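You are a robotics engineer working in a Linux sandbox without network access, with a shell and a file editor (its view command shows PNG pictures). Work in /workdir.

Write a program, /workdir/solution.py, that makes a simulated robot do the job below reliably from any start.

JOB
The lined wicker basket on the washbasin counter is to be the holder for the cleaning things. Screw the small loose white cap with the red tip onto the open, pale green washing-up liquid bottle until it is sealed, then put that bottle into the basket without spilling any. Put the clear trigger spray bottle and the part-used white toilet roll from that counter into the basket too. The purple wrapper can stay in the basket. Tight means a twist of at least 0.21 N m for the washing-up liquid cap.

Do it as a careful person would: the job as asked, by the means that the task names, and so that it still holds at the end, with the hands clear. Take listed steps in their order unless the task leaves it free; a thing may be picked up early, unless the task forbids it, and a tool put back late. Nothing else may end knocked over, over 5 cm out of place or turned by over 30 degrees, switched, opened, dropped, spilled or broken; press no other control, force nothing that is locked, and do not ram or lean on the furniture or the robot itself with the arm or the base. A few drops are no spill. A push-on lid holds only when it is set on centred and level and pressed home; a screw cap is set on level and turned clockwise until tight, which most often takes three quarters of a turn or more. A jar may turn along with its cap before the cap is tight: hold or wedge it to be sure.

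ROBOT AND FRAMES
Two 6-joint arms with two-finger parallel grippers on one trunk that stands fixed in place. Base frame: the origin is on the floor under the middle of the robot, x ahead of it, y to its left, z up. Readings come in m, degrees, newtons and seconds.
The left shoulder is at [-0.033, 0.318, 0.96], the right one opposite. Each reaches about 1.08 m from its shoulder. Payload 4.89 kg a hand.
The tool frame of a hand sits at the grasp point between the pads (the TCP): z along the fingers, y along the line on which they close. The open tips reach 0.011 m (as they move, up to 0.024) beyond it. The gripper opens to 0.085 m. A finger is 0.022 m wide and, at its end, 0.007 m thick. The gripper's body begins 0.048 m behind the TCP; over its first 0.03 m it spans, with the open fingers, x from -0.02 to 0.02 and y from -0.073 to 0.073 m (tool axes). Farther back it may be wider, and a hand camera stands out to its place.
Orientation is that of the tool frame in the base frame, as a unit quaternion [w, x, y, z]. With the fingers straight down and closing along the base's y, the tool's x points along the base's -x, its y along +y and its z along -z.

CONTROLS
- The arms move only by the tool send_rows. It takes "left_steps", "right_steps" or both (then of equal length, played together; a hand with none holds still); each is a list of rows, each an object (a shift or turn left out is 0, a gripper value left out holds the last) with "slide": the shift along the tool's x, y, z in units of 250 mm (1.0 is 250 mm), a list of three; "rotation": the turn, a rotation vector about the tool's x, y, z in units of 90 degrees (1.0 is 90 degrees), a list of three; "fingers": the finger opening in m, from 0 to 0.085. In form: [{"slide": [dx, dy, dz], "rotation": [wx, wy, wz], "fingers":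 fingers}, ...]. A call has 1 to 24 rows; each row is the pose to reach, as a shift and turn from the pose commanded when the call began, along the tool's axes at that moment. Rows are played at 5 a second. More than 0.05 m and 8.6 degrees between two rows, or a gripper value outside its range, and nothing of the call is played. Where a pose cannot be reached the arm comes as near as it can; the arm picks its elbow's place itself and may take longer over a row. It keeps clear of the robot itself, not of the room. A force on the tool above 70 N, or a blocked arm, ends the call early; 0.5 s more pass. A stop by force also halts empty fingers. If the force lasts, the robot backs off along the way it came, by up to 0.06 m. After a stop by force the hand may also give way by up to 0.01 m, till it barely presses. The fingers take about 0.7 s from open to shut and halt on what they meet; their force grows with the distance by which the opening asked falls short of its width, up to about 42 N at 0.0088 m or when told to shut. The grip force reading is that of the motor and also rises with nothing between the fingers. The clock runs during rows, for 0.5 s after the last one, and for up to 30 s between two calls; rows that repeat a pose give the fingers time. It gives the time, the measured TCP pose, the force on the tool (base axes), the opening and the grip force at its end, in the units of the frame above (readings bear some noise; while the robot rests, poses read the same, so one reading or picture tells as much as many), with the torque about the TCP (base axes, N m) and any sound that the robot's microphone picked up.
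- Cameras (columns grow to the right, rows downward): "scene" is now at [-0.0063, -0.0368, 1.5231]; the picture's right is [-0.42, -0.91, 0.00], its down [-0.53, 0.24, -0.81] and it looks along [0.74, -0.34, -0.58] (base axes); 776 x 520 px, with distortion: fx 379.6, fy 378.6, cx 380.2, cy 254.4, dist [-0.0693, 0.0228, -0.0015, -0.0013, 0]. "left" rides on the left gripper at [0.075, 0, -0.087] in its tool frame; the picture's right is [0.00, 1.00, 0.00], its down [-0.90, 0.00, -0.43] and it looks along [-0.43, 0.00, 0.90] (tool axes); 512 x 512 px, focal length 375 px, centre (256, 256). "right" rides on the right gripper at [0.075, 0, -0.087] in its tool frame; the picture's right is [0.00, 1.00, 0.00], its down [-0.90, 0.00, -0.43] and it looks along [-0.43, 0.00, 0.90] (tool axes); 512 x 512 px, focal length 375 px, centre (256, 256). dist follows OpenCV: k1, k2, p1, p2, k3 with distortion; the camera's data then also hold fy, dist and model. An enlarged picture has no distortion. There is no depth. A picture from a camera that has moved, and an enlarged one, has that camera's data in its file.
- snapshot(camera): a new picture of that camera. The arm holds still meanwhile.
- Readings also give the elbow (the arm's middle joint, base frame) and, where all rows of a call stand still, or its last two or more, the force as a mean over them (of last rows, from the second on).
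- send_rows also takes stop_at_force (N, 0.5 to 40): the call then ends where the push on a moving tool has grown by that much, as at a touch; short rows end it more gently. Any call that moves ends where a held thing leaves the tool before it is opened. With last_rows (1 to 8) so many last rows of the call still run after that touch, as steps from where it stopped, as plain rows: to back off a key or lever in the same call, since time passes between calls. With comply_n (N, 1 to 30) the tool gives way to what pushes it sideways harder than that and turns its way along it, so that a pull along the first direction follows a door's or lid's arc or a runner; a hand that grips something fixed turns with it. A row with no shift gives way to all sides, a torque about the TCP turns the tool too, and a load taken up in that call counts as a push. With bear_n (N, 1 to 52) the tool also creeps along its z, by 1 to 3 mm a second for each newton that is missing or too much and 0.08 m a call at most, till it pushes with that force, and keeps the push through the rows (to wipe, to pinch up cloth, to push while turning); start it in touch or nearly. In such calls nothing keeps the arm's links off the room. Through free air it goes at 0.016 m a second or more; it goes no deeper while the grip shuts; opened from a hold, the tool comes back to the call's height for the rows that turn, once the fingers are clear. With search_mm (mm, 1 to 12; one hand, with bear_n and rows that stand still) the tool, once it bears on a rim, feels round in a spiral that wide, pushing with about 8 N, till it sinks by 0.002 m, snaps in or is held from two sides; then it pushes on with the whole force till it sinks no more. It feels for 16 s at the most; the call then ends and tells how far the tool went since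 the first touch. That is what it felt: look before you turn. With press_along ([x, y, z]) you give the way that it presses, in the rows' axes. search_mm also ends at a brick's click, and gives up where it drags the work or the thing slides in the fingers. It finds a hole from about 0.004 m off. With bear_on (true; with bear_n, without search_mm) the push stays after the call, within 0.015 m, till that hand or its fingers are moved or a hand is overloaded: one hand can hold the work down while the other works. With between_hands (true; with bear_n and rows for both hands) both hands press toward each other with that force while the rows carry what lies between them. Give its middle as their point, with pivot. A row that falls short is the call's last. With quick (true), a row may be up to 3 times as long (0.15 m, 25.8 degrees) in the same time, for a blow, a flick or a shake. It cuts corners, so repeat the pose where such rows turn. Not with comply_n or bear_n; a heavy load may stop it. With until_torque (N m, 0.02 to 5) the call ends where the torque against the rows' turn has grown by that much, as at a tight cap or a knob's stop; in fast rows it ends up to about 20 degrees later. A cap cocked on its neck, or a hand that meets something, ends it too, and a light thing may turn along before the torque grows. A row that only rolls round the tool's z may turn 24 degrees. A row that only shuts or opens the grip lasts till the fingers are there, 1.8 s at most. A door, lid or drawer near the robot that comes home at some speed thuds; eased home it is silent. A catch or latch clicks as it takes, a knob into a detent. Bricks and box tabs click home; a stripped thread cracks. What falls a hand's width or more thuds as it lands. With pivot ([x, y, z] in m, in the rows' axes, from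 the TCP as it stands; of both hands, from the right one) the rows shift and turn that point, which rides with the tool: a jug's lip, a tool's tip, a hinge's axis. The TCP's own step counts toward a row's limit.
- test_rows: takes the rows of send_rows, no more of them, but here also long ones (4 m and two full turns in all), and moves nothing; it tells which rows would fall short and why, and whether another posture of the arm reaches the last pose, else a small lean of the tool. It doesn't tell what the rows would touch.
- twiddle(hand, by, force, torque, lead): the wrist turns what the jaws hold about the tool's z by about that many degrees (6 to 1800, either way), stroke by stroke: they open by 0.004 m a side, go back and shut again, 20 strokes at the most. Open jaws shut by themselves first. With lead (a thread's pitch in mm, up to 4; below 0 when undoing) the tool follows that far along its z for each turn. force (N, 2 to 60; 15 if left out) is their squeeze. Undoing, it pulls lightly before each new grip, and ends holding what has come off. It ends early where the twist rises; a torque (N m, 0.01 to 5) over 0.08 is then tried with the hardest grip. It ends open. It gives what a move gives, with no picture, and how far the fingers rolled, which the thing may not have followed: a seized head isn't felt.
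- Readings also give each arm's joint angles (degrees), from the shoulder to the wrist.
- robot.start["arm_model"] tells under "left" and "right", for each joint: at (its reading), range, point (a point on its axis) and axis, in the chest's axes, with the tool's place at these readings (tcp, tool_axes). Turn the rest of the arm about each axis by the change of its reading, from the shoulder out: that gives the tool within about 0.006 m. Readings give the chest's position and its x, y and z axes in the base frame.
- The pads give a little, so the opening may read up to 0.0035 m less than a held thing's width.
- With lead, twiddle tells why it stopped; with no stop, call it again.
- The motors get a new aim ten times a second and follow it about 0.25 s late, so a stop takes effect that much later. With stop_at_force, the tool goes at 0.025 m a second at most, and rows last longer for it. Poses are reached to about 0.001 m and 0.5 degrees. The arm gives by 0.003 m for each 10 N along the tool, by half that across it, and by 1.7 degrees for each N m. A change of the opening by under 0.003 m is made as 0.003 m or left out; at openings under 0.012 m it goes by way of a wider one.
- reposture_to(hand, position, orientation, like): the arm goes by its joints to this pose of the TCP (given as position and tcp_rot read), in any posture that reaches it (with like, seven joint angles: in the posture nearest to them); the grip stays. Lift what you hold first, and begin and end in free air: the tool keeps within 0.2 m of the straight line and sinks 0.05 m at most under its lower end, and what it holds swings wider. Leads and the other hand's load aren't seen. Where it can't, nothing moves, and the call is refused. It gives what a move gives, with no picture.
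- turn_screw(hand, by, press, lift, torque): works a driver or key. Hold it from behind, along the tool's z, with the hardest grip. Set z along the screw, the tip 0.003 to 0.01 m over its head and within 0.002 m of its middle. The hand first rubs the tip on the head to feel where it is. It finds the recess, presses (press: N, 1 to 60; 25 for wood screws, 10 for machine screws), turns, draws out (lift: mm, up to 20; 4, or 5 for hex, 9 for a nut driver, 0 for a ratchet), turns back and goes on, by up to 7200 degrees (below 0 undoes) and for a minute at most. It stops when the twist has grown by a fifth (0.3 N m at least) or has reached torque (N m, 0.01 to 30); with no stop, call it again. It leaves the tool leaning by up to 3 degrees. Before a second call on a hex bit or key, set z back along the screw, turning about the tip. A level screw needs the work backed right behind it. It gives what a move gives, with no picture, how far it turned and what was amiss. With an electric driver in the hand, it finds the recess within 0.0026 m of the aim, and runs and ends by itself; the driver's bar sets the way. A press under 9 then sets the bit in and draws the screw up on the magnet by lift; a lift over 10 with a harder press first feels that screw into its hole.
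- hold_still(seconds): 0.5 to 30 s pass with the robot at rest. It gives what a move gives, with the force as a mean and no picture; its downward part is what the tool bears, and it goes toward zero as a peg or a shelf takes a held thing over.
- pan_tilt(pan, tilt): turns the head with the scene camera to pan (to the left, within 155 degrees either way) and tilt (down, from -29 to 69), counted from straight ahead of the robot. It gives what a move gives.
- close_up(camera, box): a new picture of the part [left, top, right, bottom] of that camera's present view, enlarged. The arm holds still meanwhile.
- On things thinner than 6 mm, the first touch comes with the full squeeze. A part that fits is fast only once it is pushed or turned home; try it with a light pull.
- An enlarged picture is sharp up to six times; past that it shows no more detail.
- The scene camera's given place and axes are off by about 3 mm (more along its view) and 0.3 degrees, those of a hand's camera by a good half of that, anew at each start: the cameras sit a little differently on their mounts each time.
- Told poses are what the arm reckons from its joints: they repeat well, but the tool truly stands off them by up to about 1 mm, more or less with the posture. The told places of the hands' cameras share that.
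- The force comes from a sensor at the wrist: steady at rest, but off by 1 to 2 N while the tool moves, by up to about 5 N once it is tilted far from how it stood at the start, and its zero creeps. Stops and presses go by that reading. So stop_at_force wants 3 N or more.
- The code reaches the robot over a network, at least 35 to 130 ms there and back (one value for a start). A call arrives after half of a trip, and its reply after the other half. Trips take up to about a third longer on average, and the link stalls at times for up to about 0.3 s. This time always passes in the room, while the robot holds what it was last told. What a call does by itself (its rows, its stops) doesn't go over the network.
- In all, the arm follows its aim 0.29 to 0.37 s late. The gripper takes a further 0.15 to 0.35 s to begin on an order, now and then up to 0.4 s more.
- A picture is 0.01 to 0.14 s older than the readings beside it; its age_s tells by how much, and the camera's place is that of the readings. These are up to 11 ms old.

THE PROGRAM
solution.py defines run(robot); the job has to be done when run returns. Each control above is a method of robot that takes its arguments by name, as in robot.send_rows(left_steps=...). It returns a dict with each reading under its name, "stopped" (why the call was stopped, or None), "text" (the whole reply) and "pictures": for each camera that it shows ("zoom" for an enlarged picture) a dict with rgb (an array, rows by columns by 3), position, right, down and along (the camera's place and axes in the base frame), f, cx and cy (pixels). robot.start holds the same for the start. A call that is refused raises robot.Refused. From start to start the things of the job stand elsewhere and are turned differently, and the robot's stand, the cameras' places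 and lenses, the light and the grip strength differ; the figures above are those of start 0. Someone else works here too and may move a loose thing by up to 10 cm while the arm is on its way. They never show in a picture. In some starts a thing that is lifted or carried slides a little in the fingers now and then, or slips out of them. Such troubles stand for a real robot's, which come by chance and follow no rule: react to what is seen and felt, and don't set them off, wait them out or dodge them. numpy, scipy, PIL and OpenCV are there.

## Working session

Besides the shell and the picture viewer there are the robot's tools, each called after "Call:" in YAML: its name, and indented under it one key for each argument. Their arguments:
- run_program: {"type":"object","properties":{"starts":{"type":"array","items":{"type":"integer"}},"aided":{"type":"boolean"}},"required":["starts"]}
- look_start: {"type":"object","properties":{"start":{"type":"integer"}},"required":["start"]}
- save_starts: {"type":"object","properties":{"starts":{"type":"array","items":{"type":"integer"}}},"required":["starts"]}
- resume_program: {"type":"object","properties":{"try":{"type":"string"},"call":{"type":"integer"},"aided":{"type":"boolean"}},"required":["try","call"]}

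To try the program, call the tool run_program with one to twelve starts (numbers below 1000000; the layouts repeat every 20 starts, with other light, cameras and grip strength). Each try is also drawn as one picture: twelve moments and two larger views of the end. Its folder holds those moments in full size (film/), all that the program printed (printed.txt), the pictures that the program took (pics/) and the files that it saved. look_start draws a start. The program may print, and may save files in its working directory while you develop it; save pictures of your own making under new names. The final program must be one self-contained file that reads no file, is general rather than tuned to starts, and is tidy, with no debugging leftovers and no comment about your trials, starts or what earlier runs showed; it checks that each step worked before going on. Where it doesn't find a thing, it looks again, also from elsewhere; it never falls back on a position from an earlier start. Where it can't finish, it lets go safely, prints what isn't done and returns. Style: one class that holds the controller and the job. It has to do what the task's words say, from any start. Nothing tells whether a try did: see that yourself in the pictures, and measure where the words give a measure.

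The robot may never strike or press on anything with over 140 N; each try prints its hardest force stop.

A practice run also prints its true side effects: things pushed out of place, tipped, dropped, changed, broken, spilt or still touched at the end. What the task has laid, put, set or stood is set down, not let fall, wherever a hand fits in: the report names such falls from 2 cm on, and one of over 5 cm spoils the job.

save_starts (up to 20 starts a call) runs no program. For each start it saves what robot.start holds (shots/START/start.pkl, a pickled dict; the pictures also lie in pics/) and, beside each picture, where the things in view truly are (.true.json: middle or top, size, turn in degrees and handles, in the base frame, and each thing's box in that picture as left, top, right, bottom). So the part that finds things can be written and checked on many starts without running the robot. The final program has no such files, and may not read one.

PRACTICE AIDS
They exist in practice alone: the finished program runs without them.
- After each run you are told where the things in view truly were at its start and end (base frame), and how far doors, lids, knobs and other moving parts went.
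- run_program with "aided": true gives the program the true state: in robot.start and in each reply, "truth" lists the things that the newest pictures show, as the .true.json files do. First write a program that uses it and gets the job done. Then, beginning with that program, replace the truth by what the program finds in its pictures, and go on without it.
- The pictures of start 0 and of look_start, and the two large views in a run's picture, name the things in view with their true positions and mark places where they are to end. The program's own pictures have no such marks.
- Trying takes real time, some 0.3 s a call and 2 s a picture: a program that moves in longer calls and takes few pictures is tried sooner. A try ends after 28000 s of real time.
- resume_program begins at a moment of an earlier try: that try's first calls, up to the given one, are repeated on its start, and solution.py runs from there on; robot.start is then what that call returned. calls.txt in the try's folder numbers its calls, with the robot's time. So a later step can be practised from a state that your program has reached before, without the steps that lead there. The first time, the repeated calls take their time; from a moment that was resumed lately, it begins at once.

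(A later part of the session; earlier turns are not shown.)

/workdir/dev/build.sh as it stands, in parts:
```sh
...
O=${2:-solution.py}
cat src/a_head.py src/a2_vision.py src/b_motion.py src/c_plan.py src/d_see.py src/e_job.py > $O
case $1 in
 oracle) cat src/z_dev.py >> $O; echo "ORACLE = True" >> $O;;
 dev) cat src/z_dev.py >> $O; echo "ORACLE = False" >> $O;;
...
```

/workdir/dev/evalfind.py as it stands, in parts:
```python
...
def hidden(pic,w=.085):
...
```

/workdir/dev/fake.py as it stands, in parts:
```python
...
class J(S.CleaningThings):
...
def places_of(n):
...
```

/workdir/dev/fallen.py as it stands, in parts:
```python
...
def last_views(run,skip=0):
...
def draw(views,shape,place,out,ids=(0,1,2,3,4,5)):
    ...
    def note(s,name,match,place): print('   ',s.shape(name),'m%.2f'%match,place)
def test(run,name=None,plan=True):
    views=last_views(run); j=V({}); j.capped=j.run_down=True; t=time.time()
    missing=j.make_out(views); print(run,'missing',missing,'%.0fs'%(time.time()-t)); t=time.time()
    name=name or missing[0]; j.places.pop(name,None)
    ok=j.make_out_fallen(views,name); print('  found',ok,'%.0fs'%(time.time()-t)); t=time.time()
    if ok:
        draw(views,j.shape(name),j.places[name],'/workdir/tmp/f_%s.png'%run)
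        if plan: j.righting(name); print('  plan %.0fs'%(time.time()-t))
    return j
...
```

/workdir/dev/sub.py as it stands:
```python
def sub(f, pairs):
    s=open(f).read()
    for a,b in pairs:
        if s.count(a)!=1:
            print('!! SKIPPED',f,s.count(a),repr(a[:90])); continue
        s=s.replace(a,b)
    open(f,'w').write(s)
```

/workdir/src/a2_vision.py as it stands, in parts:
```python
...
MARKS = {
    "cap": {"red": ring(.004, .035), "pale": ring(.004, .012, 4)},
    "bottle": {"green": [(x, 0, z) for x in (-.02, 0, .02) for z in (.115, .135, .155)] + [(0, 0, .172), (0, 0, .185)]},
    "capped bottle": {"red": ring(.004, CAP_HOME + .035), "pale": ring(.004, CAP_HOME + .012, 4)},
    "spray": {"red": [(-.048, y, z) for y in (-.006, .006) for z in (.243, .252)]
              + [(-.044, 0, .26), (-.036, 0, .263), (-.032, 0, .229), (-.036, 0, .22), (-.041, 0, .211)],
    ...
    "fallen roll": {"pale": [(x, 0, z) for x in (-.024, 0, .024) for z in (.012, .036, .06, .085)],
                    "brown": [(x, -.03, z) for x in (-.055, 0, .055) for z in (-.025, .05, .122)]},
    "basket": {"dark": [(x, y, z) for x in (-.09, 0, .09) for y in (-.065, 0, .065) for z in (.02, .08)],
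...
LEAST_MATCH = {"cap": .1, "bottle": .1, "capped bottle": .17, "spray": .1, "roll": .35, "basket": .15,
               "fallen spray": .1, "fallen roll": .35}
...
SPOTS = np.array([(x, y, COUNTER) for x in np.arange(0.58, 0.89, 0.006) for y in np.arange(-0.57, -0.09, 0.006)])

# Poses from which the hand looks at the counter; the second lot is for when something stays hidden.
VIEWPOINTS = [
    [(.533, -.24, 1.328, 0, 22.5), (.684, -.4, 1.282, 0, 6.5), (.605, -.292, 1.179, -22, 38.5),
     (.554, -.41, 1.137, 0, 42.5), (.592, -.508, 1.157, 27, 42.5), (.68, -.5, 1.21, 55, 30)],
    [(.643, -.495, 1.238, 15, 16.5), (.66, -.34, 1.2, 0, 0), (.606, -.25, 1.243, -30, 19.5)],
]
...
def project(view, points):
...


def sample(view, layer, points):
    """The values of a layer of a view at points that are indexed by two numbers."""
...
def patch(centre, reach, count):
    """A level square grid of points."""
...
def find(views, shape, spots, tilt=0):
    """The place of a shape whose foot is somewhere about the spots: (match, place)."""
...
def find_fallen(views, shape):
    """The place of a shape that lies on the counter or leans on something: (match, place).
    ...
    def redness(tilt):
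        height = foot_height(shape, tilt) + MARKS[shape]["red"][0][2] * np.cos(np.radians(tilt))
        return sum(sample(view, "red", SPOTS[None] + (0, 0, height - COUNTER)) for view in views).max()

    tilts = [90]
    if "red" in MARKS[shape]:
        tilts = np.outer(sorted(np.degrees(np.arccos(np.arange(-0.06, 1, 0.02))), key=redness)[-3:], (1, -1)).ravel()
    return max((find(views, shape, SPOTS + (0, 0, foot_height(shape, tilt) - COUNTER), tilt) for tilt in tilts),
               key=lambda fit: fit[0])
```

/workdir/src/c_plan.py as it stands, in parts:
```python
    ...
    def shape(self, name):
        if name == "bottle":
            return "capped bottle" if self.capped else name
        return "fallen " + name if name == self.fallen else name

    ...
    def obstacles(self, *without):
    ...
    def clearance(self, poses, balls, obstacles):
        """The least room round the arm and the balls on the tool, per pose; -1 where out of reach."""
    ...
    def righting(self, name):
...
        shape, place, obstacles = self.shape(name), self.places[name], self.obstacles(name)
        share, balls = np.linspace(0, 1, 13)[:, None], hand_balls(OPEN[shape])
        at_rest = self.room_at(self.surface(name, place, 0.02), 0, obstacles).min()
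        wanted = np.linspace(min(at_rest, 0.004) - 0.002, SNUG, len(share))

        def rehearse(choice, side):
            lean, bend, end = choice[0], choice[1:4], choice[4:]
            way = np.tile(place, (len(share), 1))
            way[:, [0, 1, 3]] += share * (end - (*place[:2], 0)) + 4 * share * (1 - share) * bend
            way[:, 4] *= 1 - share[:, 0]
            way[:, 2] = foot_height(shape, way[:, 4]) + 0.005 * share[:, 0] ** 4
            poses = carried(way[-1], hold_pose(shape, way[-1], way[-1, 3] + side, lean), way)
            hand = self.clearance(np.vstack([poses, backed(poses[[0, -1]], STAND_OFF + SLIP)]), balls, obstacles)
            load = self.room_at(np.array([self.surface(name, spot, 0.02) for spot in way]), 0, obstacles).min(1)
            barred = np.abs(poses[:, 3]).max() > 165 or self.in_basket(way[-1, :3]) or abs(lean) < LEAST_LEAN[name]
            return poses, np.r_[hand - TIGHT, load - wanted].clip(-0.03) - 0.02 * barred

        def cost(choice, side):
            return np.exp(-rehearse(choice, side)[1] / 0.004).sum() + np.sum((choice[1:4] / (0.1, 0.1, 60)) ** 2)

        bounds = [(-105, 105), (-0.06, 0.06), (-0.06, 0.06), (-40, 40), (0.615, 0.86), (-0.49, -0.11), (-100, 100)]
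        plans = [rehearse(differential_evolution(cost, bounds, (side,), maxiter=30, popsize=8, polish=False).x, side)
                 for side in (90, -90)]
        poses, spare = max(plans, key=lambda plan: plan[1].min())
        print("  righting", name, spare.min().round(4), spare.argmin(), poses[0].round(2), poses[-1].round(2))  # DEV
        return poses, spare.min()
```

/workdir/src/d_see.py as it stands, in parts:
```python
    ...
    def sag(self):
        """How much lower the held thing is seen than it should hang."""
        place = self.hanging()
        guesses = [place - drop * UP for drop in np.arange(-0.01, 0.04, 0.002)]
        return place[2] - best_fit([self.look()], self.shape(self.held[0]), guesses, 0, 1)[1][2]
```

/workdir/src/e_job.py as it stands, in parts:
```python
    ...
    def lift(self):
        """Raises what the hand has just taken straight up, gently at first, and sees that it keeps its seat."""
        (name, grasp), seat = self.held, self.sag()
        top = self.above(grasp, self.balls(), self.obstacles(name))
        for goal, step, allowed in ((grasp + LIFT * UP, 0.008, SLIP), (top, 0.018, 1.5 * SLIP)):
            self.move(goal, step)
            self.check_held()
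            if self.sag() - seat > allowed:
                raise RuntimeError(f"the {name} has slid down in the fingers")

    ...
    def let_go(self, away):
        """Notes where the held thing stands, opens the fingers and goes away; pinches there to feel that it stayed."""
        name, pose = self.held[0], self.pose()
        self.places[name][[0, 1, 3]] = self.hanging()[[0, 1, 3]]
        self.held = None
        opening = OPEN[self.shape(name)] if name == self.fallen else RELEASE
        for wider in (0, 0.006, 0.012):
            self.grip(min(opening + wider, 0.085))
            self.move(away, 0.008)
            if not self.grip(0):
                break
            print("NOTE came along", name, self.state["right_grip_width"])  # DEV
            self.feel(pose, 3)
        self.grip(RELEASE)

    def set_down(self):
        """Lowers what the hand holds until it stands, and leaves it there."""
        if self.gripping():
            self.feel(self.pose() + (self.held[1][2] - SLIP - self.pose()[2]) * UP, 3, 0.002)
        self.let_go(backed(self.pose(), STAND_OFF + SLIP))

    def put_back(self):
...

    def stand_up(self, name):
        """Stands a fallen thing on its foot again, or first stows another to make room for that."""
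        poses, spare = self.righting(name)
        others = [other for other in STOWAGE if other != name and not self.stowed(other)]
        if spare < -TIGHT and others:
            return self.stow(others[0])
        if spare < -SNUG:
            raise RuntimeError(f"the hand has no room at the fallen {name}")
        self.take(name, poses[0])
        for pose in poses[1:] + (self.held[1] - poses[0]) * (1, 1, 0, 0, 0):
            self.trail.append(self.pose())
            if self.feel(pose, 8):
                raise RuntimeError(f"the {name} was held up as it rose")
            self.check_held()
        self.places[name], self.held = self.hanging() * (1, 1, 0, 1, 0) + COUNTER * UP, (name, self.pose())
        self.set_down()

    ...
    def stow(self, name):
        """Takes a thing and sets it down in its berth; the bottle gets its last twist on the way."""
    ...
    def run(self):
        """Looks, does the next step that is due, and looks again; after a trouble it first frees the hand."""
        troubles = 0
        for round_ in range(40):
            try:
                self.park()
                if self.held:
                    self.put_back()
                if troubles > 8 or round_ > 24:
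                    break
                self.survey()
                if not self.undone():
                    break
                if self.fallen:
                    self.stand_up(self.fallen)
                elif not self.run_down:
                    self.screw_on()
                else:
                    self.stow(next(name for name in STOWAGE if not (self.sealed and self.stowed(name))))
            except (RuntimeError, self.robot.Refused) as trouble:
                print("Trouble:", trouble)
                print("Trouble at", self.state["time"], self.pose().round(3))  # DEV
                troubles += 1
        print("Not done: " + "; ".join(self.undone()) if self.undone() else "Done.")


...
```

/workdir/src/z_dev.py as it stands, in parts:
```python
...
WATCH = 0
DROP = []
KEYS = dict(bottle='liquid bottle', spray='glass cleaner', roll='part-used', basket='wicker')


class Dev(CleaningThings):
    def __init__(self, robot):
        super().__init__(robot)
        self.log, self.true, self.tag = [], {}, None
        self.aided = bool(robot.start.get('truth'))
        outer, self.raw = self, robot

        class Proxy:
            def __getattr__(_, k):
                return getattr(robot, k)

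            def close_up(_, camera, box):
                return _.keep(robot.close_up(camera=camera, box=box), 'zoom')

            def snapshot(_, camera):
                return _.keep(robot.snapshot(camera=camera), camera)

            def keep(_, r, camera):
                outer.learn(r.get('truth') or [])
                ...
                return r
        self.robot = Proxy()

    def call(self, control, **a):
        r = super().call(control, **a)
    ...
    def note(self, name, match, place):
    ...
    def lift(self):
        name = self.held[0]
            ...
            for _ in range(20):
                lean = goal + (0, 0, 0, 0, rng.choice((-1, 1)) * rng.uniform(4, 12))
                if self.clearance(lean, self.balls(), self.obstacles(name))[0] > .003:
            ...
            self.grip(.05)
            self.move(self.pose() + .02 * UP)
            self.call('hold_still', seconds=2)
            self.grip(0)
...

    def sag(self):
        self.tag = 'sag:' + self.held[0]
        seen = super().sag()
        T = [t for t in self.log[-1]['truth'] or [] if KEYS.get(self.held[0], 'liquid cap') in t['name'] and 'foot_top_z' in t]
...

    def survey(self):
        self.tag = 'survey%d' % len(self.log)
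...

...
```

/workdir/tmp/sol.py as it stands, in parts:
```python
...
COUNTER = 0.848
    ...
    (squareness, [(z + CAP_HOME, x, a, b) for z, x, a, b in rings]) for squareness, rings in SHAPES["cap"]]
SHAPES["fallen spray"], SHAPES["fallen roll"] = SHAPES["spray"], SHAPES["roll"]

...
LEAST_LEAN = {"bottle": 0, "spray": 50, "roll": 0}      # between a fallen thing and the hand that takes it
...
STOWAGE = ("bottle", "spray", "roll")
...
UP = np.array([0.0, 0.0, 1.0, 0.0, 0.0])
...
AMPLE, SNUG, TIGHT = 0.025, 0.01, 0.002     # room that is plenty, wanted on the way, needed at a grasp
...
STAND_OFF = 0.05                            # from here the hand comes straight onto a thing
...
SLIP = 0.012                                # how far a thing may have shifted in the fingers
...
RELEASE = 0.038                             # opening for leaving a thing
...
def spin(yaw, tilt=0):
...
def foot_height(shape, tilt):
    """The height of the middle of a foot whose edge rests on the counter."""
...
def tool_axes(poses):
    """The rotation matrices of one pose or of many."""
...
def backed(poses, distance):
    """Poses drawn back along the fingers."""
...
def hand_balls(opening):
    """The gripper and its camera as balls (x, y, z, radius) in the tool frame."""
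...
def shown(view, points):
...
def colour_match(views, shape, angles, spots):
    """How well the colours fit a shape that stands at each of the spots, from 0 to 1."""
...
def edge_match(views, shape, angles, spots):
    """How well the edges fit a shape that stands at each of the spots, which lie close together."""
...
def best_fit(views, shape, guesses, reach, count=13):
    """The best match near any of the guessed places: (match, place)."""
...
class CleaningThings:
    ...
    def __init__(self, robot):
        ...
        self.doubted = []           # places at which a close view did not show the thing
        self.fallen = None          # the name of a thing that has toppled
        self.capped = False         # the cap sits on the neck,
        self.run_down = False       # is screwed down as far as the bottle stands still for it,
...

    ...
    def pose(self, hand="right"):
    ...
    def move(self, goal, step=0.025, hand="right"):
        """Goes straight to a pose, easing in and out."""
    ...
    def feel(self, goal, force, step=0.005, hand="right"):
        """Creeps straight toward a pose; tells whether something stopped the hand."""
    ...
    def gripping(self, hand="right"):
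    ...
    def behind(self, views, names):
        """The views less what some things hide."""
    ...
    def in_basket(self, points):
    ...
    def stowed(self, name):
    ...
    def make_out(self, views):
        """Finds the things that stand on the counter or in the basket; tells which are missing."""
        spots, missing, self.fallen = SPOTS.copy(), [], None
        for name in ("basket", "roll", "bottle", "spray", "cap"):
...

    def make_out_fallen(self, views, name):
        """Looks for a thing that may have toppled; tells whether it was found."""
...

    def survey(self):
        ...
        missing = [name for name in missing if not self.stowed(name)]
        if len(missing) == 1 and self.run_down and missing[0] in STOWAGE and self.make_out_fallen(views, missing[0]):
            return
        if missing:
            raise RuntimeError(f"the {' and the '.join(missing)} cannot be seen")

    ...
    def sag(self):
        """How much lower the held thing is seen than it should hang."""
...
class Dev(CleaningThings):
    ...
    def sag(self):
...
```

View /workdir/tmp/a.png

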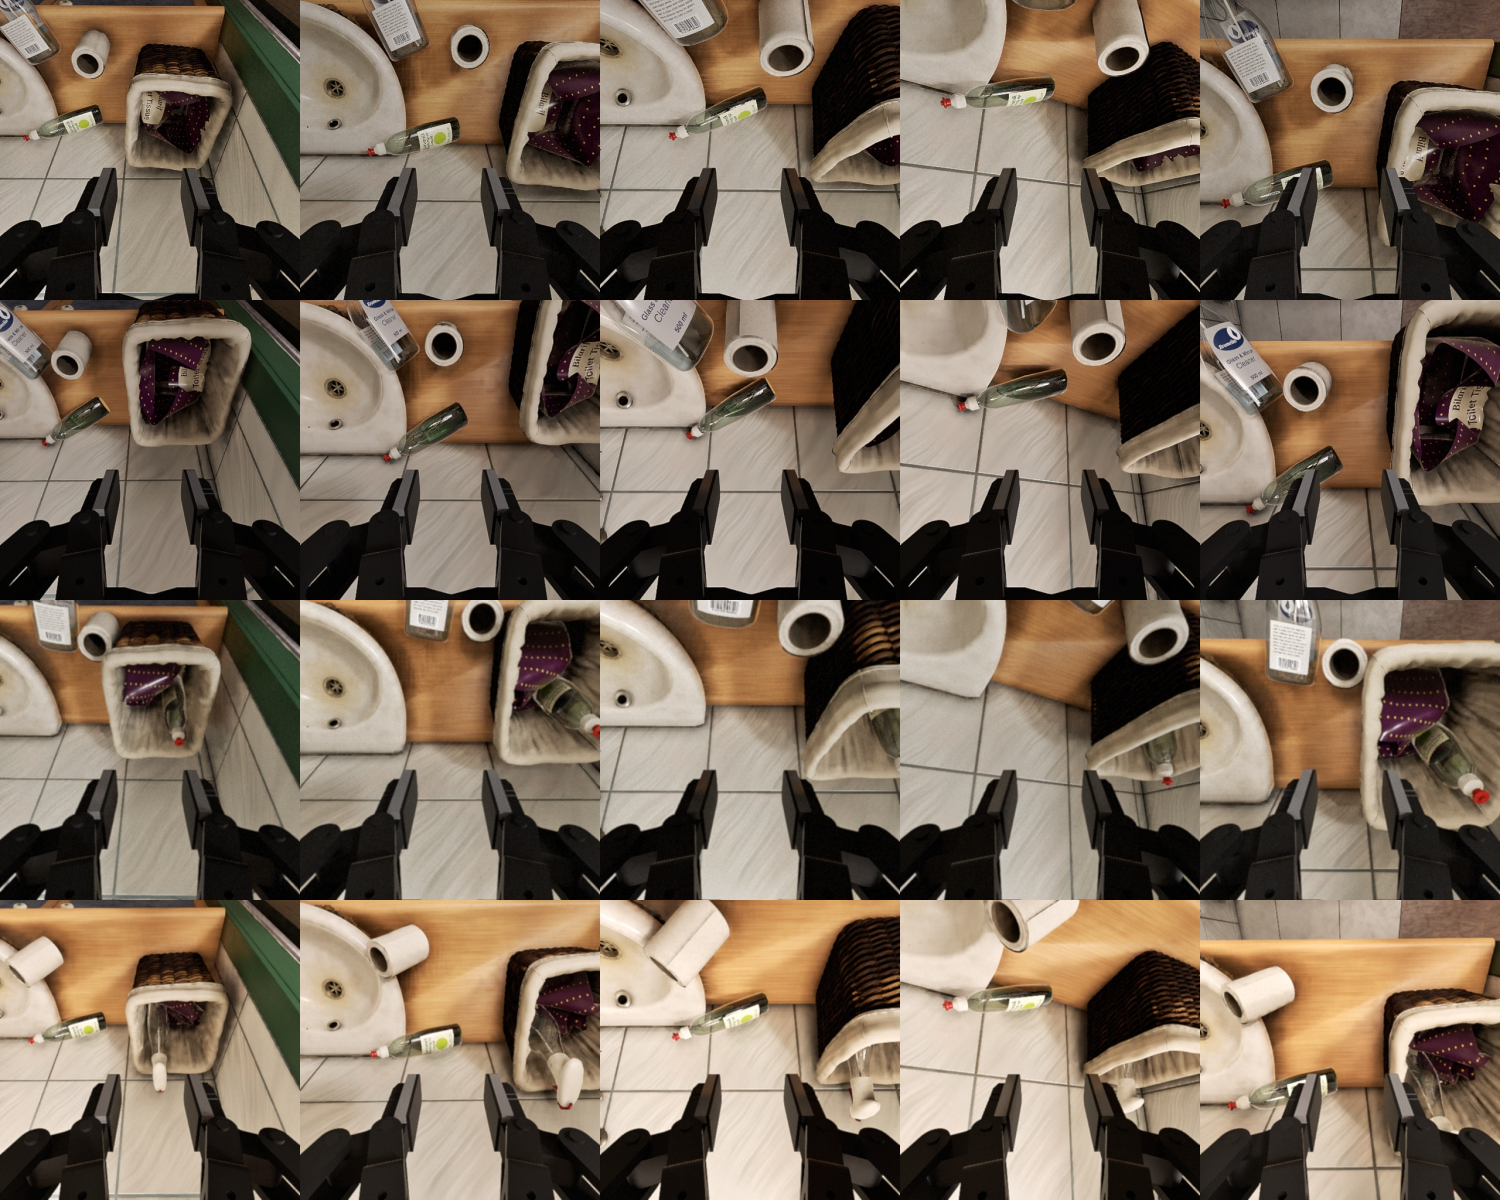

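```bash
cd /workdir && grep -h "sag cap" runs/045_start8004/full.txt; grep -h "sag cap" runs/03[69]_*/full.txt runs/045_*/full.txt | awk '{printf "%s/%s ", $3, $4}'; echo; python - <<'EOF'
import sys; sys.path.insert(0,'dev')
from sub import sub
sub('src/e_job.py',[
('''        """Lowers what the hand holds until it stands, and leaves it there."""
        if self.gripping():
            self.feel(self.pose() + (self.held[1][2] - SLIP - self.pose()[2]) * UP, 3, 0.002)
        self.let_go(backed(self.pose(), STAND_OFF + SLIP))
''','''        """Lowers what the hand holds until it stands, and leaves it there.  A hand that is high up stays there."""
        height = self.held[1][2]
        if self.gripping():
            self.feel(self.pose() + (height - SLIP - self.pose()[2]) * UP, 3, 0.002)
        self.let_go(backed(self.pose(), max(0, height + STAND_OFF + SLIP - self.pose()[2])))
'''),
('if name == self.fallen else RELEASE','if name in self.fallen else RELEASE'),
('''    def stand_up(self, name):
        """Stands a fallen thing on its foot again, or first stows another to make room for that."""
        poses, spare = self.righting(name)
        others = [other for other in STOWAGE if other != name and not self.stowed(other)]
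        if spare < -TIGHT and others:
            return self.stow(others[0])
''','''    def stand_up(self):
        """Stands a fallen thing on its foot again, or first stows another to make room for that."""
        spare, name, poses = max(map(self.righting, self.fallen), key=lambda plan: plan[0])
        others = [other for other in STOWAGE if other not in self.fallen and not self.stowed(other)]
        if spare < -TIGHT and others:
            return self.stow(others[0])
'''),
('self.stand_up(self.fallen)','self.stand_up()'),
])
sub('src/b_motion.py',[('self.fallen = None          # the name of a thing that has toppled','self.fallen = []            # the names of things that do not stand upright')])
sub('src/c_plan.py',[
('if name == self.fallen else name','if name in self.fallen else name'),
('return poses, spare.min()','return spare.min(), name, poses'),
('''        """The poses that take a fallen thing and stand it up while its foot stays on the counter, and the room
        that they spare.  An optimiser picks the hand's lean at the end and a curved way for the foot and the yaw."""''',
'''        """A plan to stand a fallen thing up while its foot stays on the counter: (spare room, name, poses).
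        An optimiser picks the hand's lean at the end and a curved way for the foot and the yaw."""'''),
('''            barred = np.abs(poses[:, 3]).max() > 165 or self.in_basket(way[-1, :3]) or abs(lean) < LEAST_LEAN[name]
''','''            barred = (np.abs(poses[:, 3]).max() > 165 or abs(lean) < LEAST_LEAN[name]
                      or self.in_basket(way[-1, :3]) or way[:, 0].min() < min(place[0], 0.6))
'''),
])
s=open('src/d_see.py').read()
a=s.index('    def make_out_fallen'); b=s.index('    def survey')
s=s[:a]+'''    def make_out_fallen(self, views, names):
        """Looks for things that may have toppled; tells which are still missing."""
        missing = list(names)
        for name in names:
            self.fallen.append(name)
            match, place = find_fallen(self.behind(views, set(self.places) - set(missing)), self.shape(name))
            self.note(name, match, place)  # DEV
            if match > LEAST_MATCH[self.shape(name)]:
                self.places[name] = place
                missing.remove(name)
        return missing

'''+s[b:]
open('src/d_see.py','w').write(s)
sub('src/d_see.py',[
('SPOTS.copy(), [], None','SPOTS.copy(), [], []'),
('''        if len(missing) == 1 and self.run_down and missing[0] in STOWAGE and self.make_out_fallen(views, missing[0]):
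            return
''','''        if self.run_down and "basket" not in missing:
            missing = self.make_out_fallen(views, missing)
'''),
])
sub('src/a2_vision.py',[
('(x, -.03, z) for x in (-.055, 0, .055) for z in (-.025, .05, .122)]','(x, 0, z) for x in (-.055, .055) for z in (-.025, .05, .122)]'),
('(.606, -.25, 1.243, -30, 19.5)],','(.606, -.25, 1.243, -30, 19.5),\n     (.52, -.32, 1.22, -15, 5), (.52, -.47, 1.18, 0, 10), (.57, -.6, 1.22, 25, 5)],'),
('''        return sum(sample(view, "red", SPOTS[None] + (0, 0, height - COUNTER)) for view in views).max()

    tilts = [90]
    if "red" in MARKS[shape]:
        tilts = np.outer(sorted(np.degrees(np.arccos(np.arange(-0.06, 1, 0.02))), key=redness)[-3:], (1, -1)).ravel()
    return max((find(views, shape, SPOTS + (0, 0, foot_height(shape, tilt) - COUNTER), tilt) for tilt in tilts),
               key=lambda fit: fit[0])
''','''        return sum(sample(view, "red", patch(np.array([0.65, -0.42, height]), 0.3, 150)[:, None][::1]).max(1) for view in views).max()

    tilts = (90, 75, 60, 45, 30)
    if "red" in MARKS[shape]:
        tilts = sorted(np.degrees(np.arccos(np.arange(-0.06, 1, 0.02))), key=redness)[-3:]
    fits = [find(views, shape, SPOTS + (0, 0, foot_height(shape, tilt) - COUNTER), sign * tilt)
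            for tilt in tilts for sign in (1, -1)]
    return max(fits, key=lambda fit: fit[0])
'''),
('''        return sum(sample(view, "red", patch(np.array([0.65, -0.42, height]), 0.3, 150)[:, None][::1]).max(1) for view in views).max()
''','''        level = patch(np.array([0.65, -0.42, height]), 0.3, 150)
        return sum(sample(view, "red", level[None]) for view in views).max()
'''),
])
sub('src/z_dev.py',[("            self.move(self.pose() + .02 * UP)\n",""),("rng.uniform(4, 12)","rng.uniform(2, 9)"),
("        self.robot = Proxy()\n","        self.robot = Proxy()\n        self.__dict__.update(PRESET)\n"),("DROP = []\n","DROP = []\nPRESET = {}\n")])
sub('dev/fallen.py',[("==9]","in (9,12)]".replace("in"," in",1)),
("""    name=name or missing[0]; j.places.pop(name,None)
    ok=j.make_out_fallen(views,name); print('  found',ok,'%.0fs'%(time.time()-t)); t=time.time()
    if ok:
""","""    missing=[name] if name else missing; [j.places.pop(n,None) for n in missing]
    left=j.make_out_fallen(views,missing); print('  left',left,'%.0fs'%(time.time()-t)); t=time.time()
    for name in set(missing)-set(left):
"""),("def test(run,name=None,plan=True):\n    views=last_views(run)","def test(run,name=None,skip=0,plan=True):\n    views=last_views(run,int(skip))")])
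EOF
dev/build.sh dev tmp/sol.py; python - <<'EOF'
import sys; sys.path.insert(0,'/workdir/dev')
from fake import *
j=J(places_of(0))
V=np.array(S.VIEWPOINTS[1],float)
print(j.clearance(V,S.hand_balls(.085),j.obstacles()))
EOF
(python dev/fallen.py 045_start8008:roll:-1 032_start338:roll 040_start7281 > tmp/f1.txt 2>&1 &) ; python dev/fallen.py 045_start8000::0 > tmp/f2.txt 2>&1; sleep 75; cat tmp/f1.txt tmp/f2.txt | grep -v "^    basket\|^    spray\|^    roll"; grep -n "dropped spray" -A3 runs/045_start8005/full.txt | cut -c1-120; grep -n " 41[0-9]\.[0-9] s\| 42[0-9]\.[0-9] s" runs/045_start8005/calls.txt | head
```

```text
   sag cap 0.004 0.0
   sag cap 0.002 -0.0008
   sag cap 0.026 -0.0002
   sag cap 0.01 0.0
   sag cap 0.002 0.0004
   sag cap 0.026 0.0003
-0.002/0.0 -0.002/0.0002 -0.002/-0.0014 0.002/0.0 0.002/-0.0002 0.002/0.0004 0.002/0.0 0.002/-0.0002 0.0/-0.0001 -0.002/0.0 -0.002/-0.0002 -0.002/0.0 0.0/0.0 0.002/-0.0002 0.0/0.0 0.0/0.0 0.0/-0.0008 0.0/-0.0004 -0.002/0.0 0.0/-0.0003 0.0/0.0002 -0.002/0.0 -0.002/0.0004 -0.002/-0.0001 -0.002/0.0 -0.002/-0.0002 -0.002/0.0005 0.0/0.0 0.0/-0.0002 0.0/0.0005 0.004/0.0 0.002/-0.0008 0.026/-0.0002 0.01/0.0 0.002/0.0004 0.026/0.0003 -0.004/0.0 -0.002/0.0004 -0.002/-0.0002 -0.002/0.0 -0.002/0.0003 -0.002/0.0004 -0.002/0.0 -0.002/0.0002 0.0/-0.0001 
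[0.025 0.025 0.025 0.025 0.025 0.025]
    capped bottle m0.10 [ 0.855 -0.217  0.859 11.25   0.   ]
045_start8008 missing ['roll', 'bottle'] 16s
    fallen roll m0.56 [ 0.65  -0.463  0.872 21.    45.   ]
  left [] 23s
  righting roll 0.002 15 [  0.67  -0.51   0.93 111.   -18.29] [  0.61  -0.32   0.93 157.3  -63.29]
  plan 23s
    capped bottle m0.33 [ 0.762 -0.179  0.859 -7.5    0.   ]
032_start338 missing [] 11s
    fallen roll m0.23 [  0.742  -0.539   0.882 114.    -90.   ]
  left ['roll'] 16s
    capped bottle m0.40 [ 0.762 -0.182  0.859 -7.5    0.   ]
040_start7281 missing ['roll'] 15s
    fallen roll m0.62 [ 0.733 -0.432  0.882 87.    90.   ]
  left [] 23s
  righting roll 0.0044 0 [ 0.8  -0.44  0.89 -3.    2.22] [ 0.61 -0.41  0.92 15.48 92.22]
  plan 19s
    capped bottle m0.13 [ 0.733 -0.487  0.848 18.75   0.   ]
045_start8000 missing ['bottle'] 17s
    capped bottle m0.48 [  0.752  -0.355   0.869 116.25  -88.854]
  left [] 13s
  righting bottle 0.002 15 [   0.57   -0.44    0.89 -153.75  -42.36] [  0.61  -0.47   1.05 -60.61  46.5 ]
  plan 65s
243:NOTE dropped spray [  0.    -0.     0.18  -0.13 -10.49] 414.3
244-Trouble: dropped
245-Trouble at 414.3 [ 0.746 -0.447  1.277 15.064 19.302]
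246-     . send_rows 415.9 [ 0.7458 -0.4466  1.2771 15.0639 19.3019] [-0.8, 0.8, -1.4] [-0.05, -0.21, -0.01] 0.038 0.1 
196:196 410.0 s send_rows
197:197 412.7 s hold_still
198:198 414.3 s send_rows
199:199 415.9 s send_rows
200:200 418.5 s send_rows
201:201 420.1 s send_rows
202:202 421.7 s send_rows
203:203 425.0 s send_rows
204:204 425.1 s snapshot
205:205 428.0 s send_rows
```

```bash
cd /workdir && grep -h "^   sag [bsr]" runs/03[69]_*/full.txt runs/045_*/full.txt | awk '{n++; d=$3-$4; if (d>0.005||d<-0.005) print $0} END {print n}' | sort | uniq -c; python - <<'EOF'
import sys; sys.path.insert(0,'dev')
from sub import sub
sub('src/d_see.py',[('''than it should hang."""
''','''than it should hang.  Too little shows of the cap to tell."""
        if self.held[0] == "cap":
            return 0
''')])
sub('src/z_dev.py',[("        self.tag = 'sag:' + self.held[0]\n","        if self.held[0] == 'cap': return 0\n        self.tag = 'sag:' + self.held[0]\n")])
EOF
dev/build.sh dev; echo 'PRESET.update(capped=True, run_down=True, sealed=True)' >> solution.py; grep -n "dropped" runs/045_start800[348]/full.txt | grep NOTE | cut -c1-130;  grep -n " 310.5 s" runs/045_start8003/calls.txt; grep -n " 380.6 s" runs/045_start8004/calls.txt; grep -n " 601.6 s" runs/045_start8008/calls.txt
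```

```text
      1    sag bottle 0.006 -0.0006
      1    sag bottle 0.006 0.0
      1    sag bottle 0.006 0.0004
      1    sag bottle 0.026 0.0207
      1    sag bottle 0.026 0.0209
      1    sag roll -0.006 0.0006
      1    sag roll -0.008 0.0004
      2    sag roll 0.006 0.0
      1    sag roll 0.008 0.0
      1    sag roll 0.008 0.0009
      1    sag roll 0.008 0.0026
      1    sag roll 0.012 0.0024
      1    sag roll 0.012 0.0026
      1    sag roll 0.016 0.0
      1    sag spray -0.01 -0.0001
      1    sag spray -0.01 -0.0002
      3    sag spray -0.01 0.0
      1    sag spray -0.01 0.0002
      1    sag spray -0.01 0.0006
      1 123
runs/045_start8003/full.txt:116:NOTE dropped bottle [-0.    0.    0.21 -0.01  5.  ] 214.5
runs/045_start8003/full.txt:168:NOTE dropped spray [-0.   -0.    0.19 -0.11 -7.  ] 310.5
runs/045_start8004/full.txt:147:NOTE dropped bottle [-0.    0.    0.21  0.05  7.7 ] 286.2
runs/045_start8004/full.txt:198:NOTE dropped spray [-0.    0.    0.17 -0.   -6.19] 380.6
runs/045_start8008/full.txt:129:NOTE dropped bottle [0.   0.   0.18 0.01 5.96] 219.5
runs/045_start8008/full.txt:180:NOTE dropped spray [ 0.   -0.    0.21  0.04  7.77] 312.4
runs/045_start8008/full.txt:330:NOTE dropped roll [-0.    0.    0.2   0.    8.51] 601.6
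138:138 310.5 s send_rows
167:167 380.6 s send_rows
248:248 601.6 s send_rows
```

Call:
resume_program:
  try: "045_start8005"
  call: 198
  aided: true

```text
start 8005: the program ran to its end; ended at 1101 s after 222 calls; force stops 0; side effects: none; picture: runs/046_start8005/film.png
truly, at the start (base frame, m): washing-up liquid bottle middle [0.816, -0.377, 0.944], turned -130.0 degrees; lined wicker basket middle [0.707, -0.226, 0.948], turned 180.0 degrees; glass cleaner spray middle [0.758, -0.443, 0.978], turned -166.0 degrees; part-used toilet roll middle [0.626, -0.375, 0.896], turned 96.0 degrees; dark teal towel middle [0.494, 0.342, 1.288], its own corners [[0.61, 0.316, 0.894], [0.386, 0.372, 0.886], [0.362, 0.341, 1.283], [0.593, 0.292, 1.274]], 7% lying open; heater cord middle [0.304, -0.848, 1.34]
truly, at the end (base frame, m): washing-up liquid bottle middle [0.749, -0.184, 0.956], turned -27.0 degrees; lined wicker basket middle [0.707, -0.224, 0.948], turned -180.0 degrees; glass cleaner spray middle [0.52, -0.416, 0.875], turned -100.0 degrees; part-used toilet roll middle [0.614, -0.345, 0.898], turned 78.0 degrees; blue tap lever middle [0.849, -0.704, 1.248], turned to 0.0 degrees (shut 0.0, open 90.0); hot tap knob middle [0.826, -0.733, 1.096], turned to 0.0 degrees (shut 0.0, open 90.0); dark teal towel middle [0.494, 0.342, 1.288], its own corners [[0.61, 0.316, 0.894], [0.386, 0.372, 0.886], [0.362, 0.341, 1.283], [0.593, 0.292, 1.274]], 7% lying open; hand soap pump middle [0.803, -0.828, 1.039], slid to -0.0 (shut 0.0, open 0.012); heater cord middle [0.304, -0.848, 1.34]; hand soap bottle middle [0.808, -0.836, 0.963], turned -149.0 degrees; red spray trigger middle [0.438, -0.362, 0.874], turned to -0.0 degrees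 (shut 0.0, open 22.0)
truly, parts that move: red spray trigger turns from 0 (shut) to 22 (open) degrees: -0 at the start, -0 to -0 on the way, -0 at the end; blue tap lever turns from 0 (shut) to 90 (open) degrees: 0 at the start, 0 to 0 on the way, 0 at the end; hot tap knob turns from 0 (shut) to 90 (open) degrees: 0 at the start, 0 to 0 on the way, 0 at the end; hand soap pump slides from 0 (shut) to 12 (open) mm: -0 at the start, -0 to -0 on the way, -0 at the end
   NOTE spray m0.09 [  0.687  -0.435   0.871 264.     90.   ] err 166.8 -19.0 y4
Trouble: the spray cannot be seen
   NOTE spray m0.12 [  0.646  -0.435   0.871 261.     88.854] err 125.9 -19.2 y1
  righting spray 0.0105 15 [  0.44  -0.41   0.86  -9.   157.49] [ 0.68 -0.45  1.06 26.91 68.64]
Trouble: there is no clear way for the hand
   NOTE spray m0.13 [  0.645  -0.435   0.871 261.     90.   ] err 125.4 -18.9 y1
  righting spray 0.0107 15 [  0.44  -0.41   0.86  -9.   159.53] [ 0.68 -0.44  1.06 29.69 69.53]
Trouble: there is no clear way for the hand
   NOTE spray m0.14 [  0.646  -0.434   0.871 261.     90.   ] err 125.9 -18.3 y1
  righting spray 0.0101 15 [  0.44  -0.41   0.86  -9.   166.85] [ 0.64 -0.45  1.06 30.85 76.85]
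Trouble: there is no clear way for the hand
   NOTE spray m0.14 [  0.646  -0.435   0.871 261.     90.   ] err 125.6 -18.9 y1
  righting spray 0.0107 15 [  0.44  -0.41   0.86  -9.   160.57] [ 0.64 -0.46  1.06 31.25 70.57]
Trouble: there is no clear way for the hand
   NOTE spray m0.09 [  0.687  -0.436   0.871 264.     88.854] err 166.5 -19.7 y4
Trouble: the spray cannot be seen
   NOTE spray m0.13 [  0.646  -0.435   0.871 261.     90.   ] err 125.9 -18.9 y1
  righting spray 0.0106 15 [  0.44  -0.41   0.86  -9.   162.56] [ 0.66 -0.45  1.06 32.26 72.56]
Trouble: there is no clear way for the hand
   NOTE spray m0.10 [  0.685  -0.446   0.871 261.     90.   ] err 165.2 -29.6 y1
Trouble: the spray cannot be seen
   NOTE spray m0.13 [  0.646  -0.434   0.871 261.     90.   ] err 126.2 -18.3 y1
  righting spray 0.0097 15 [  0.44  -0.41   0.86  -9.   172.12] [ 0.61 -0.47  1.06 31.19 82.12]
Trouble: there is no clear way for the hand
Not done: the spray is not in the basket; the roll is not in the basket
```

```bash
cd /workdir && python - <<'EOF'
import sys; sys.path.insert(0,'dev')
from sub import sub
sub('src/c_plan.py',[
('''            barred = (np.abs(poses[:, 3]).max() > 165 or abs(lean) < LEAST_LEAN[name]
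''','''            barred = ((np.abs(poses[:, 3:]) > (165, 100)).any() or abs(lean) < LEAST_LEAN[name]
'''),
('bounds = [(-105, 105)','bounds = [(-100, 100)'),
])
sub('src/b_motion.py',[('''        self.capped = False ''','''        self.slid = []              # a name for each time that a thing was seen to slide in the fingers
        self.capped = False ''')])
sub('src/e_job.py',[('''            if self.sag() - seat > allowed:
''','''            if self.sag() - seat > allowed * (1 + self.slid.count(name) / 2):
                self.slid.append(name)
'''),
('''and sees that it keeps its seat."""''','''and sees that it keeps its seat.
        A thing that was taken anew for that reason is allowed a little more."""''')])
EOF
dev/build.sh dev tmp/sol.py; cat > tmp/g.py <<'EOF'
import sys; sys.path.insert(0,'dev')
from fallen import *
views=last_views('046_start8005',0); j=V({}); j.capped=j.run_down=True; j.make_out(views); j.places.pop('spray',None)
vs=j.behind(views,set(j.places))
m,p=S.best_fit(vs,'fallen spray',[np.array([.646,-.435,.871,261,90])],.004)
print(m,p,S.colour_match(vs,'fallen spray',p[3:],p[None,:3]),S.edge_match(vs,'fallen spray',p[3:],p[None,:3]))
for v in vs:
    pts=p[:3]+np.array(S.MARKS['spray']['red'])@S.spin(*p[3:]).T; q=p[:3]+np.array(S.MARKS['spray']['pale'])@S.spin(*p[3:]).T
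    print(S.shown(v,pts[None]).mean().round(2),S.sample(v,'red',pts[None]).mean().round(2),S.sample(v,'pale',q[None]).mean().round(2),end=' | ')
draw(views,'fallen spray',p,'tmp/a.png',(0,7,8,9,10,11))
EOF
python tmp/g.py
```

```text
    basket m0.38 [ 0.705 -0.225  0.848  1.5    0.   ]
    roll m0.73 [ 0.61  -0.346  0.848 -1.25   0.   ]
    capped bottle m0.43 [  0.75   -0.181   0.859 153.75    0.   ]
    spray m0.03 [ 0.58  -0.461  0.848 93.     0.   ]
0.12949019209972965 [  0.646  -0.435   0.871 261.     90.   ] [0.29] [0.22]
0.0 0.0 0.0 | 0.0 0.0 0.0 | 0.0 0.0 0.0 | 0.0 0.0 0.0 | 0.0 0.0 0.0 | 0.0 0.0 0.0 | 0.0 0.0 0.0 | 0.0 0.0 0.0 | 0.0 0.0 0.0 | 0.78 0.42 1.0 | 0.11 0.02 0.44 | 0.22 0.22 0.78 | 
```

View /workdir/tmp/a.png

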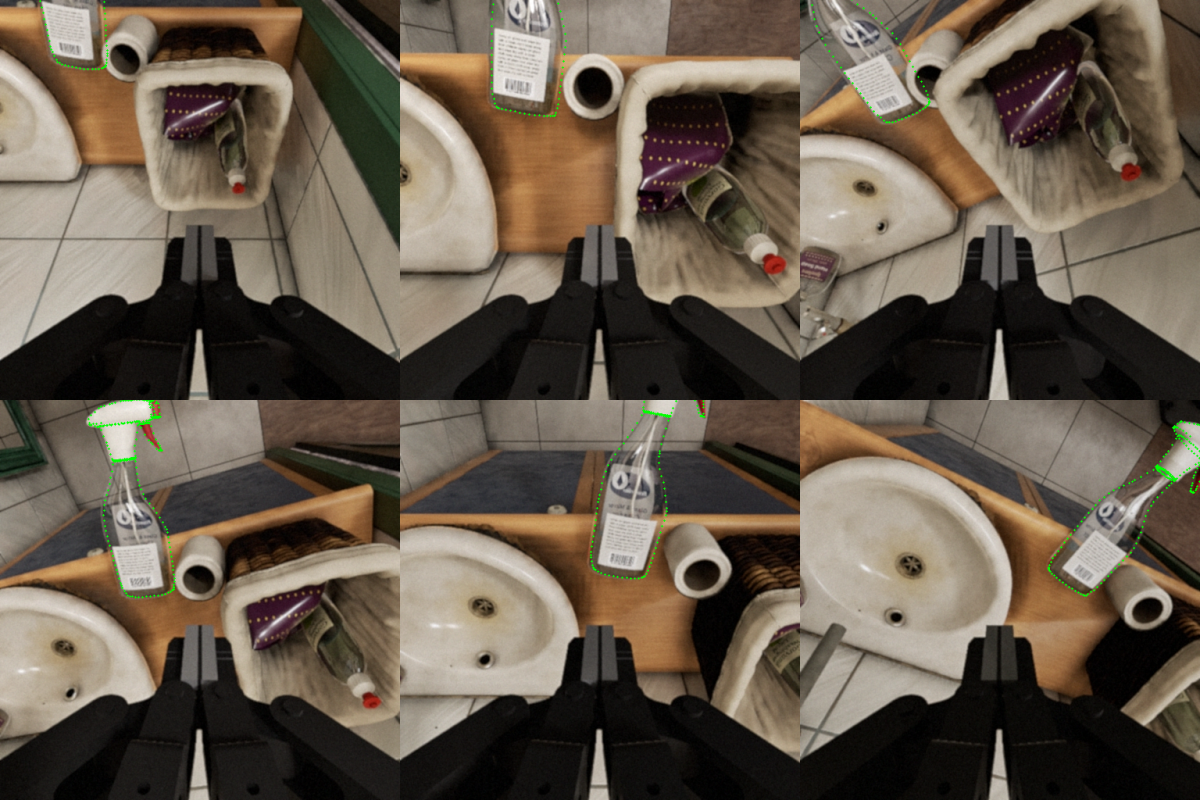

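```bash
cd /workdir && python - <<'EOF'
import sys; sys.path.insert(0,'dev')
from sub import sub
sub('src/a2_vision.py',[('(.52, -.32, 1.22, -15, 5), (.52, -.47, 1.18, 0, 10), (.57, -.6, 1.22, 25, 5)','(.48, -.3, 1.24, -25, -2), (.47, -.46, 1.22, 0, 0), (.52, -.6, 1.24, 25, -3)'),
('the second lot is for when something stays hidden.','the second lot is for when something stays hidden,\n# and also covers what may stick out over its front edge.')])
EOF
dev/build.sh dev tmp/sol.py; python - <<'EOF'
import sys; sys.path.insert(0,'/workdir/dev')
from fake import *
j=J(places_of(0))
V=np.array(S.VIEWPOINTS[0]+S.VIEWPOINTS[1],float)
print(j.clearance(V,S.hand_balls(.085),j.obstacles()))
xs=np.arange(.36,.6,.04); ys=np.arange(-.7,-.25,.05)
P=np.array([[(x,y,.87) for y in ys] for x in xs]); n=0
for v in V:
    A=S.tool_axes(v); view=dict(position=v[:3]+A@(.075,0,-.087),right=A@(0,1,0),down=A@(-.903,0,-.43),along=A@(-.43,0,.903),f=375,cx=256,cy=256)
    uv=S.project(view,P); n=n+((uv>10).all(-1)&(uv[...,0]<502)&(uv[...,1]<300))
print(ys.round(2)); [print(round(x,2),r) for x,r in zip(xs,n)]
EOF
dev/build.sh dev; echo 'PRESET.update(capped=True, run_down=True, sealed=True)' >> solution.py
```

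```text
[0.025 0.016 0.025 0.025 0.025 0.025 0.025 0.025 0.025 0.025 0.025 0.025]
[-0.7  -0.65 -0.6  -0.55 -0.5  -0.45 -0.4  -0.35 -0.3 ]
0.36 [1 1 2 3 3 3 3 2 2]
0.4 [2 2 3 3 3 3 3 3 2]
0.44 [2 2 3 3 3 3 3 3 3]
0.48 [2 3 3 3 3 4 3 3 3]
0.52 [2 3 3 3 4 4 4 3 3]
0.56 [2 2 2 5 5 5 5 6 6]
```

Call:
resume_program:
  try: "045_start8005"
  call: 198
  aided: true

```text
start 8005: the program ran to its end; ended at 1315 s after 316 calls; force stops 0; side effects: spray on the floor; picture: runs/047_start8005/film.png
truly, at the start (base frame, m): washing-up liquid bottle middle [0.816, -0.377, 0.944], turned -130.0 degrees; lined wicker basket middle [0.707, -0.226, 0.948], turned 180.0 degrees; glass cleaner spray middle [0.758, -0.443, 0.978], turned -166.0 degrees; part-used toilet roll middle [0.626, -0.375, 0.896], turned 96.0 degrees; dark teal towel middle [0.494, 0.342, 1.288], its own corners [[0.61, 0.316, 0.894], [0.386, 0.372, 0.886], [0.362, 0.341, 1.283], [0.593, 0.292, 1.274]], 7% lying open; heater cord middle [0.304, -0.848, 1.34]
truly, at the end (base frame, m): washing-up liquid bottle middle [0.748, -0.183, 0.956], turned -28.0 degrees; lined wicker basket middle [0.705, -0.221, 0.948], turned 179.0 degrees; glass cleaner spray middle [0.425, -0.499, 0.027], turned 71.0 degrees; part-used toilet roll middle [0.655, -0.201, 0.909], turned -158.0 degrees; blue tap lever middle [0.849, -0.704, 1.248], turned to 0.0 degrees (shut 0.0, open 90.0); dark teal towel middle [0.494, 0.342, 1.288], its own corners [[0.61, 0.316, 0.894], [0.386, 0.372, 0.886], [0.362, 0.341, 1.283], [0.593, 0.292, 1.274]], 7% lying open; hot tap knob middle [0.826, -0.733, 1.096], turned to 0.0 degrees (shut 0.0, open 90.0); hand soap pump middle [0.803, -0.828,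 1.039], slid to -0.0 (shut 0.0, open 0.012)
truly, parts that move: blue tap lever turns from 0 (shut) to 90 (open) degrees: 0 at the start, 0 to 0 on the way, 0 at the end; hot tap knob turns from 0 (shut) to 90 (open) degrees: 0 at the start, 0 to 0 on the way, 0 at the end; red spray trigger turns from 0 (shut) to 22 (open) degrees: -0 at the start, -0 to -0 on the way, -0 at the end; hand soap pump slides from 0 (shut) to 12 (open) mm: -0 at the start, -0 to -0 on the way, -0 at the end
   NOTE spray m0.11 [  0.667  -0.438   0.871 264.     90.   ] err 146.7 -22.0 y4
  righting spray -0.0065 15 [  0.46  -0.42   0.86  -6.   165.2 ] [ 0.71 -0.44  1.06 33.38 75.2 ]
   NOTE spray m0.12 [  0.667  -0.439   0.871 264.     90.   ] err 147.3 -22.7 y4
  righting spray -0.0064 15 [  0.46  -0.42   0.86  -6.   158.51] [ 0.68 -0.4   1.06 20.94 68.51]
Trouble: there is no clear way for the hand
   NOTE spray m0.11 [  0.667  -0.439   0.871 264.     90.   ] err 147.3 -23.5 y4
  righting spray -0.0064 15 [  0.46  -0.42   0.86  -6.   156.62] [  0.61  -0.46   1.06 -23.71  66.62]
Trouble: there is no clear way for the hand
   NOTE spray m0.18 [  0.643  -0.444   0.871 258.     87.708] err 123.1 -28.0 y-2
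  righting spray 0.0131 14 [  0.44  -0.4    0.89 -12.    11.98] [   0.61   -0.4     1.06 -110.01  -75.73]
   NOTE spray m0.34 [  0.642  -0.445   0.871 258.     87.708] err 121.6 -29.0 y-2
NOTE heard: thud, thud 838.9 [  0.54   -0.268   1.295 -14.173   9.816]
   NOTE spray m0.05 [ 0.644 -0.276  0.871 90.    88.854] err 219.1 223.0 y19
Trouble: the spray cannot be seen
   NOTE spray m0.06 [ 0.585 -0.287  0.87  96.    70.123] err 160.4 212.2 y25
Trouble: the spray cannot be seen
   NOTE spray m0.05 [  0.606  -0.246   0.871 252.    -80.793] err 180.9 253.0 y-179
Trouble: the spray cannot be seen
   NOTE spray m0.06 [ 0.588 -0.269  0.87  87.    70.123] err 162.6 230.0 y16
Trouble: the spray cannot be seen
   NOTE spray m0.06 [  0.816  -0.262   0.871 276.     81.952] err 391.4 237.0 y-155
Trouble: the spray cannot be seen
   NOTE spray m0.06 [ 0.619 -0.27   0.871 84.    80.793] err 193.5 229.5 y13
Trouble: the spray cannot be seen
   NOTE spray m0.07 [ 0.589 -0.284  0.871 96.    90.   ] err 164.5 215.1 y25
Trouble: the spray cannot be seen
Not done: the spray is not in the basket
```

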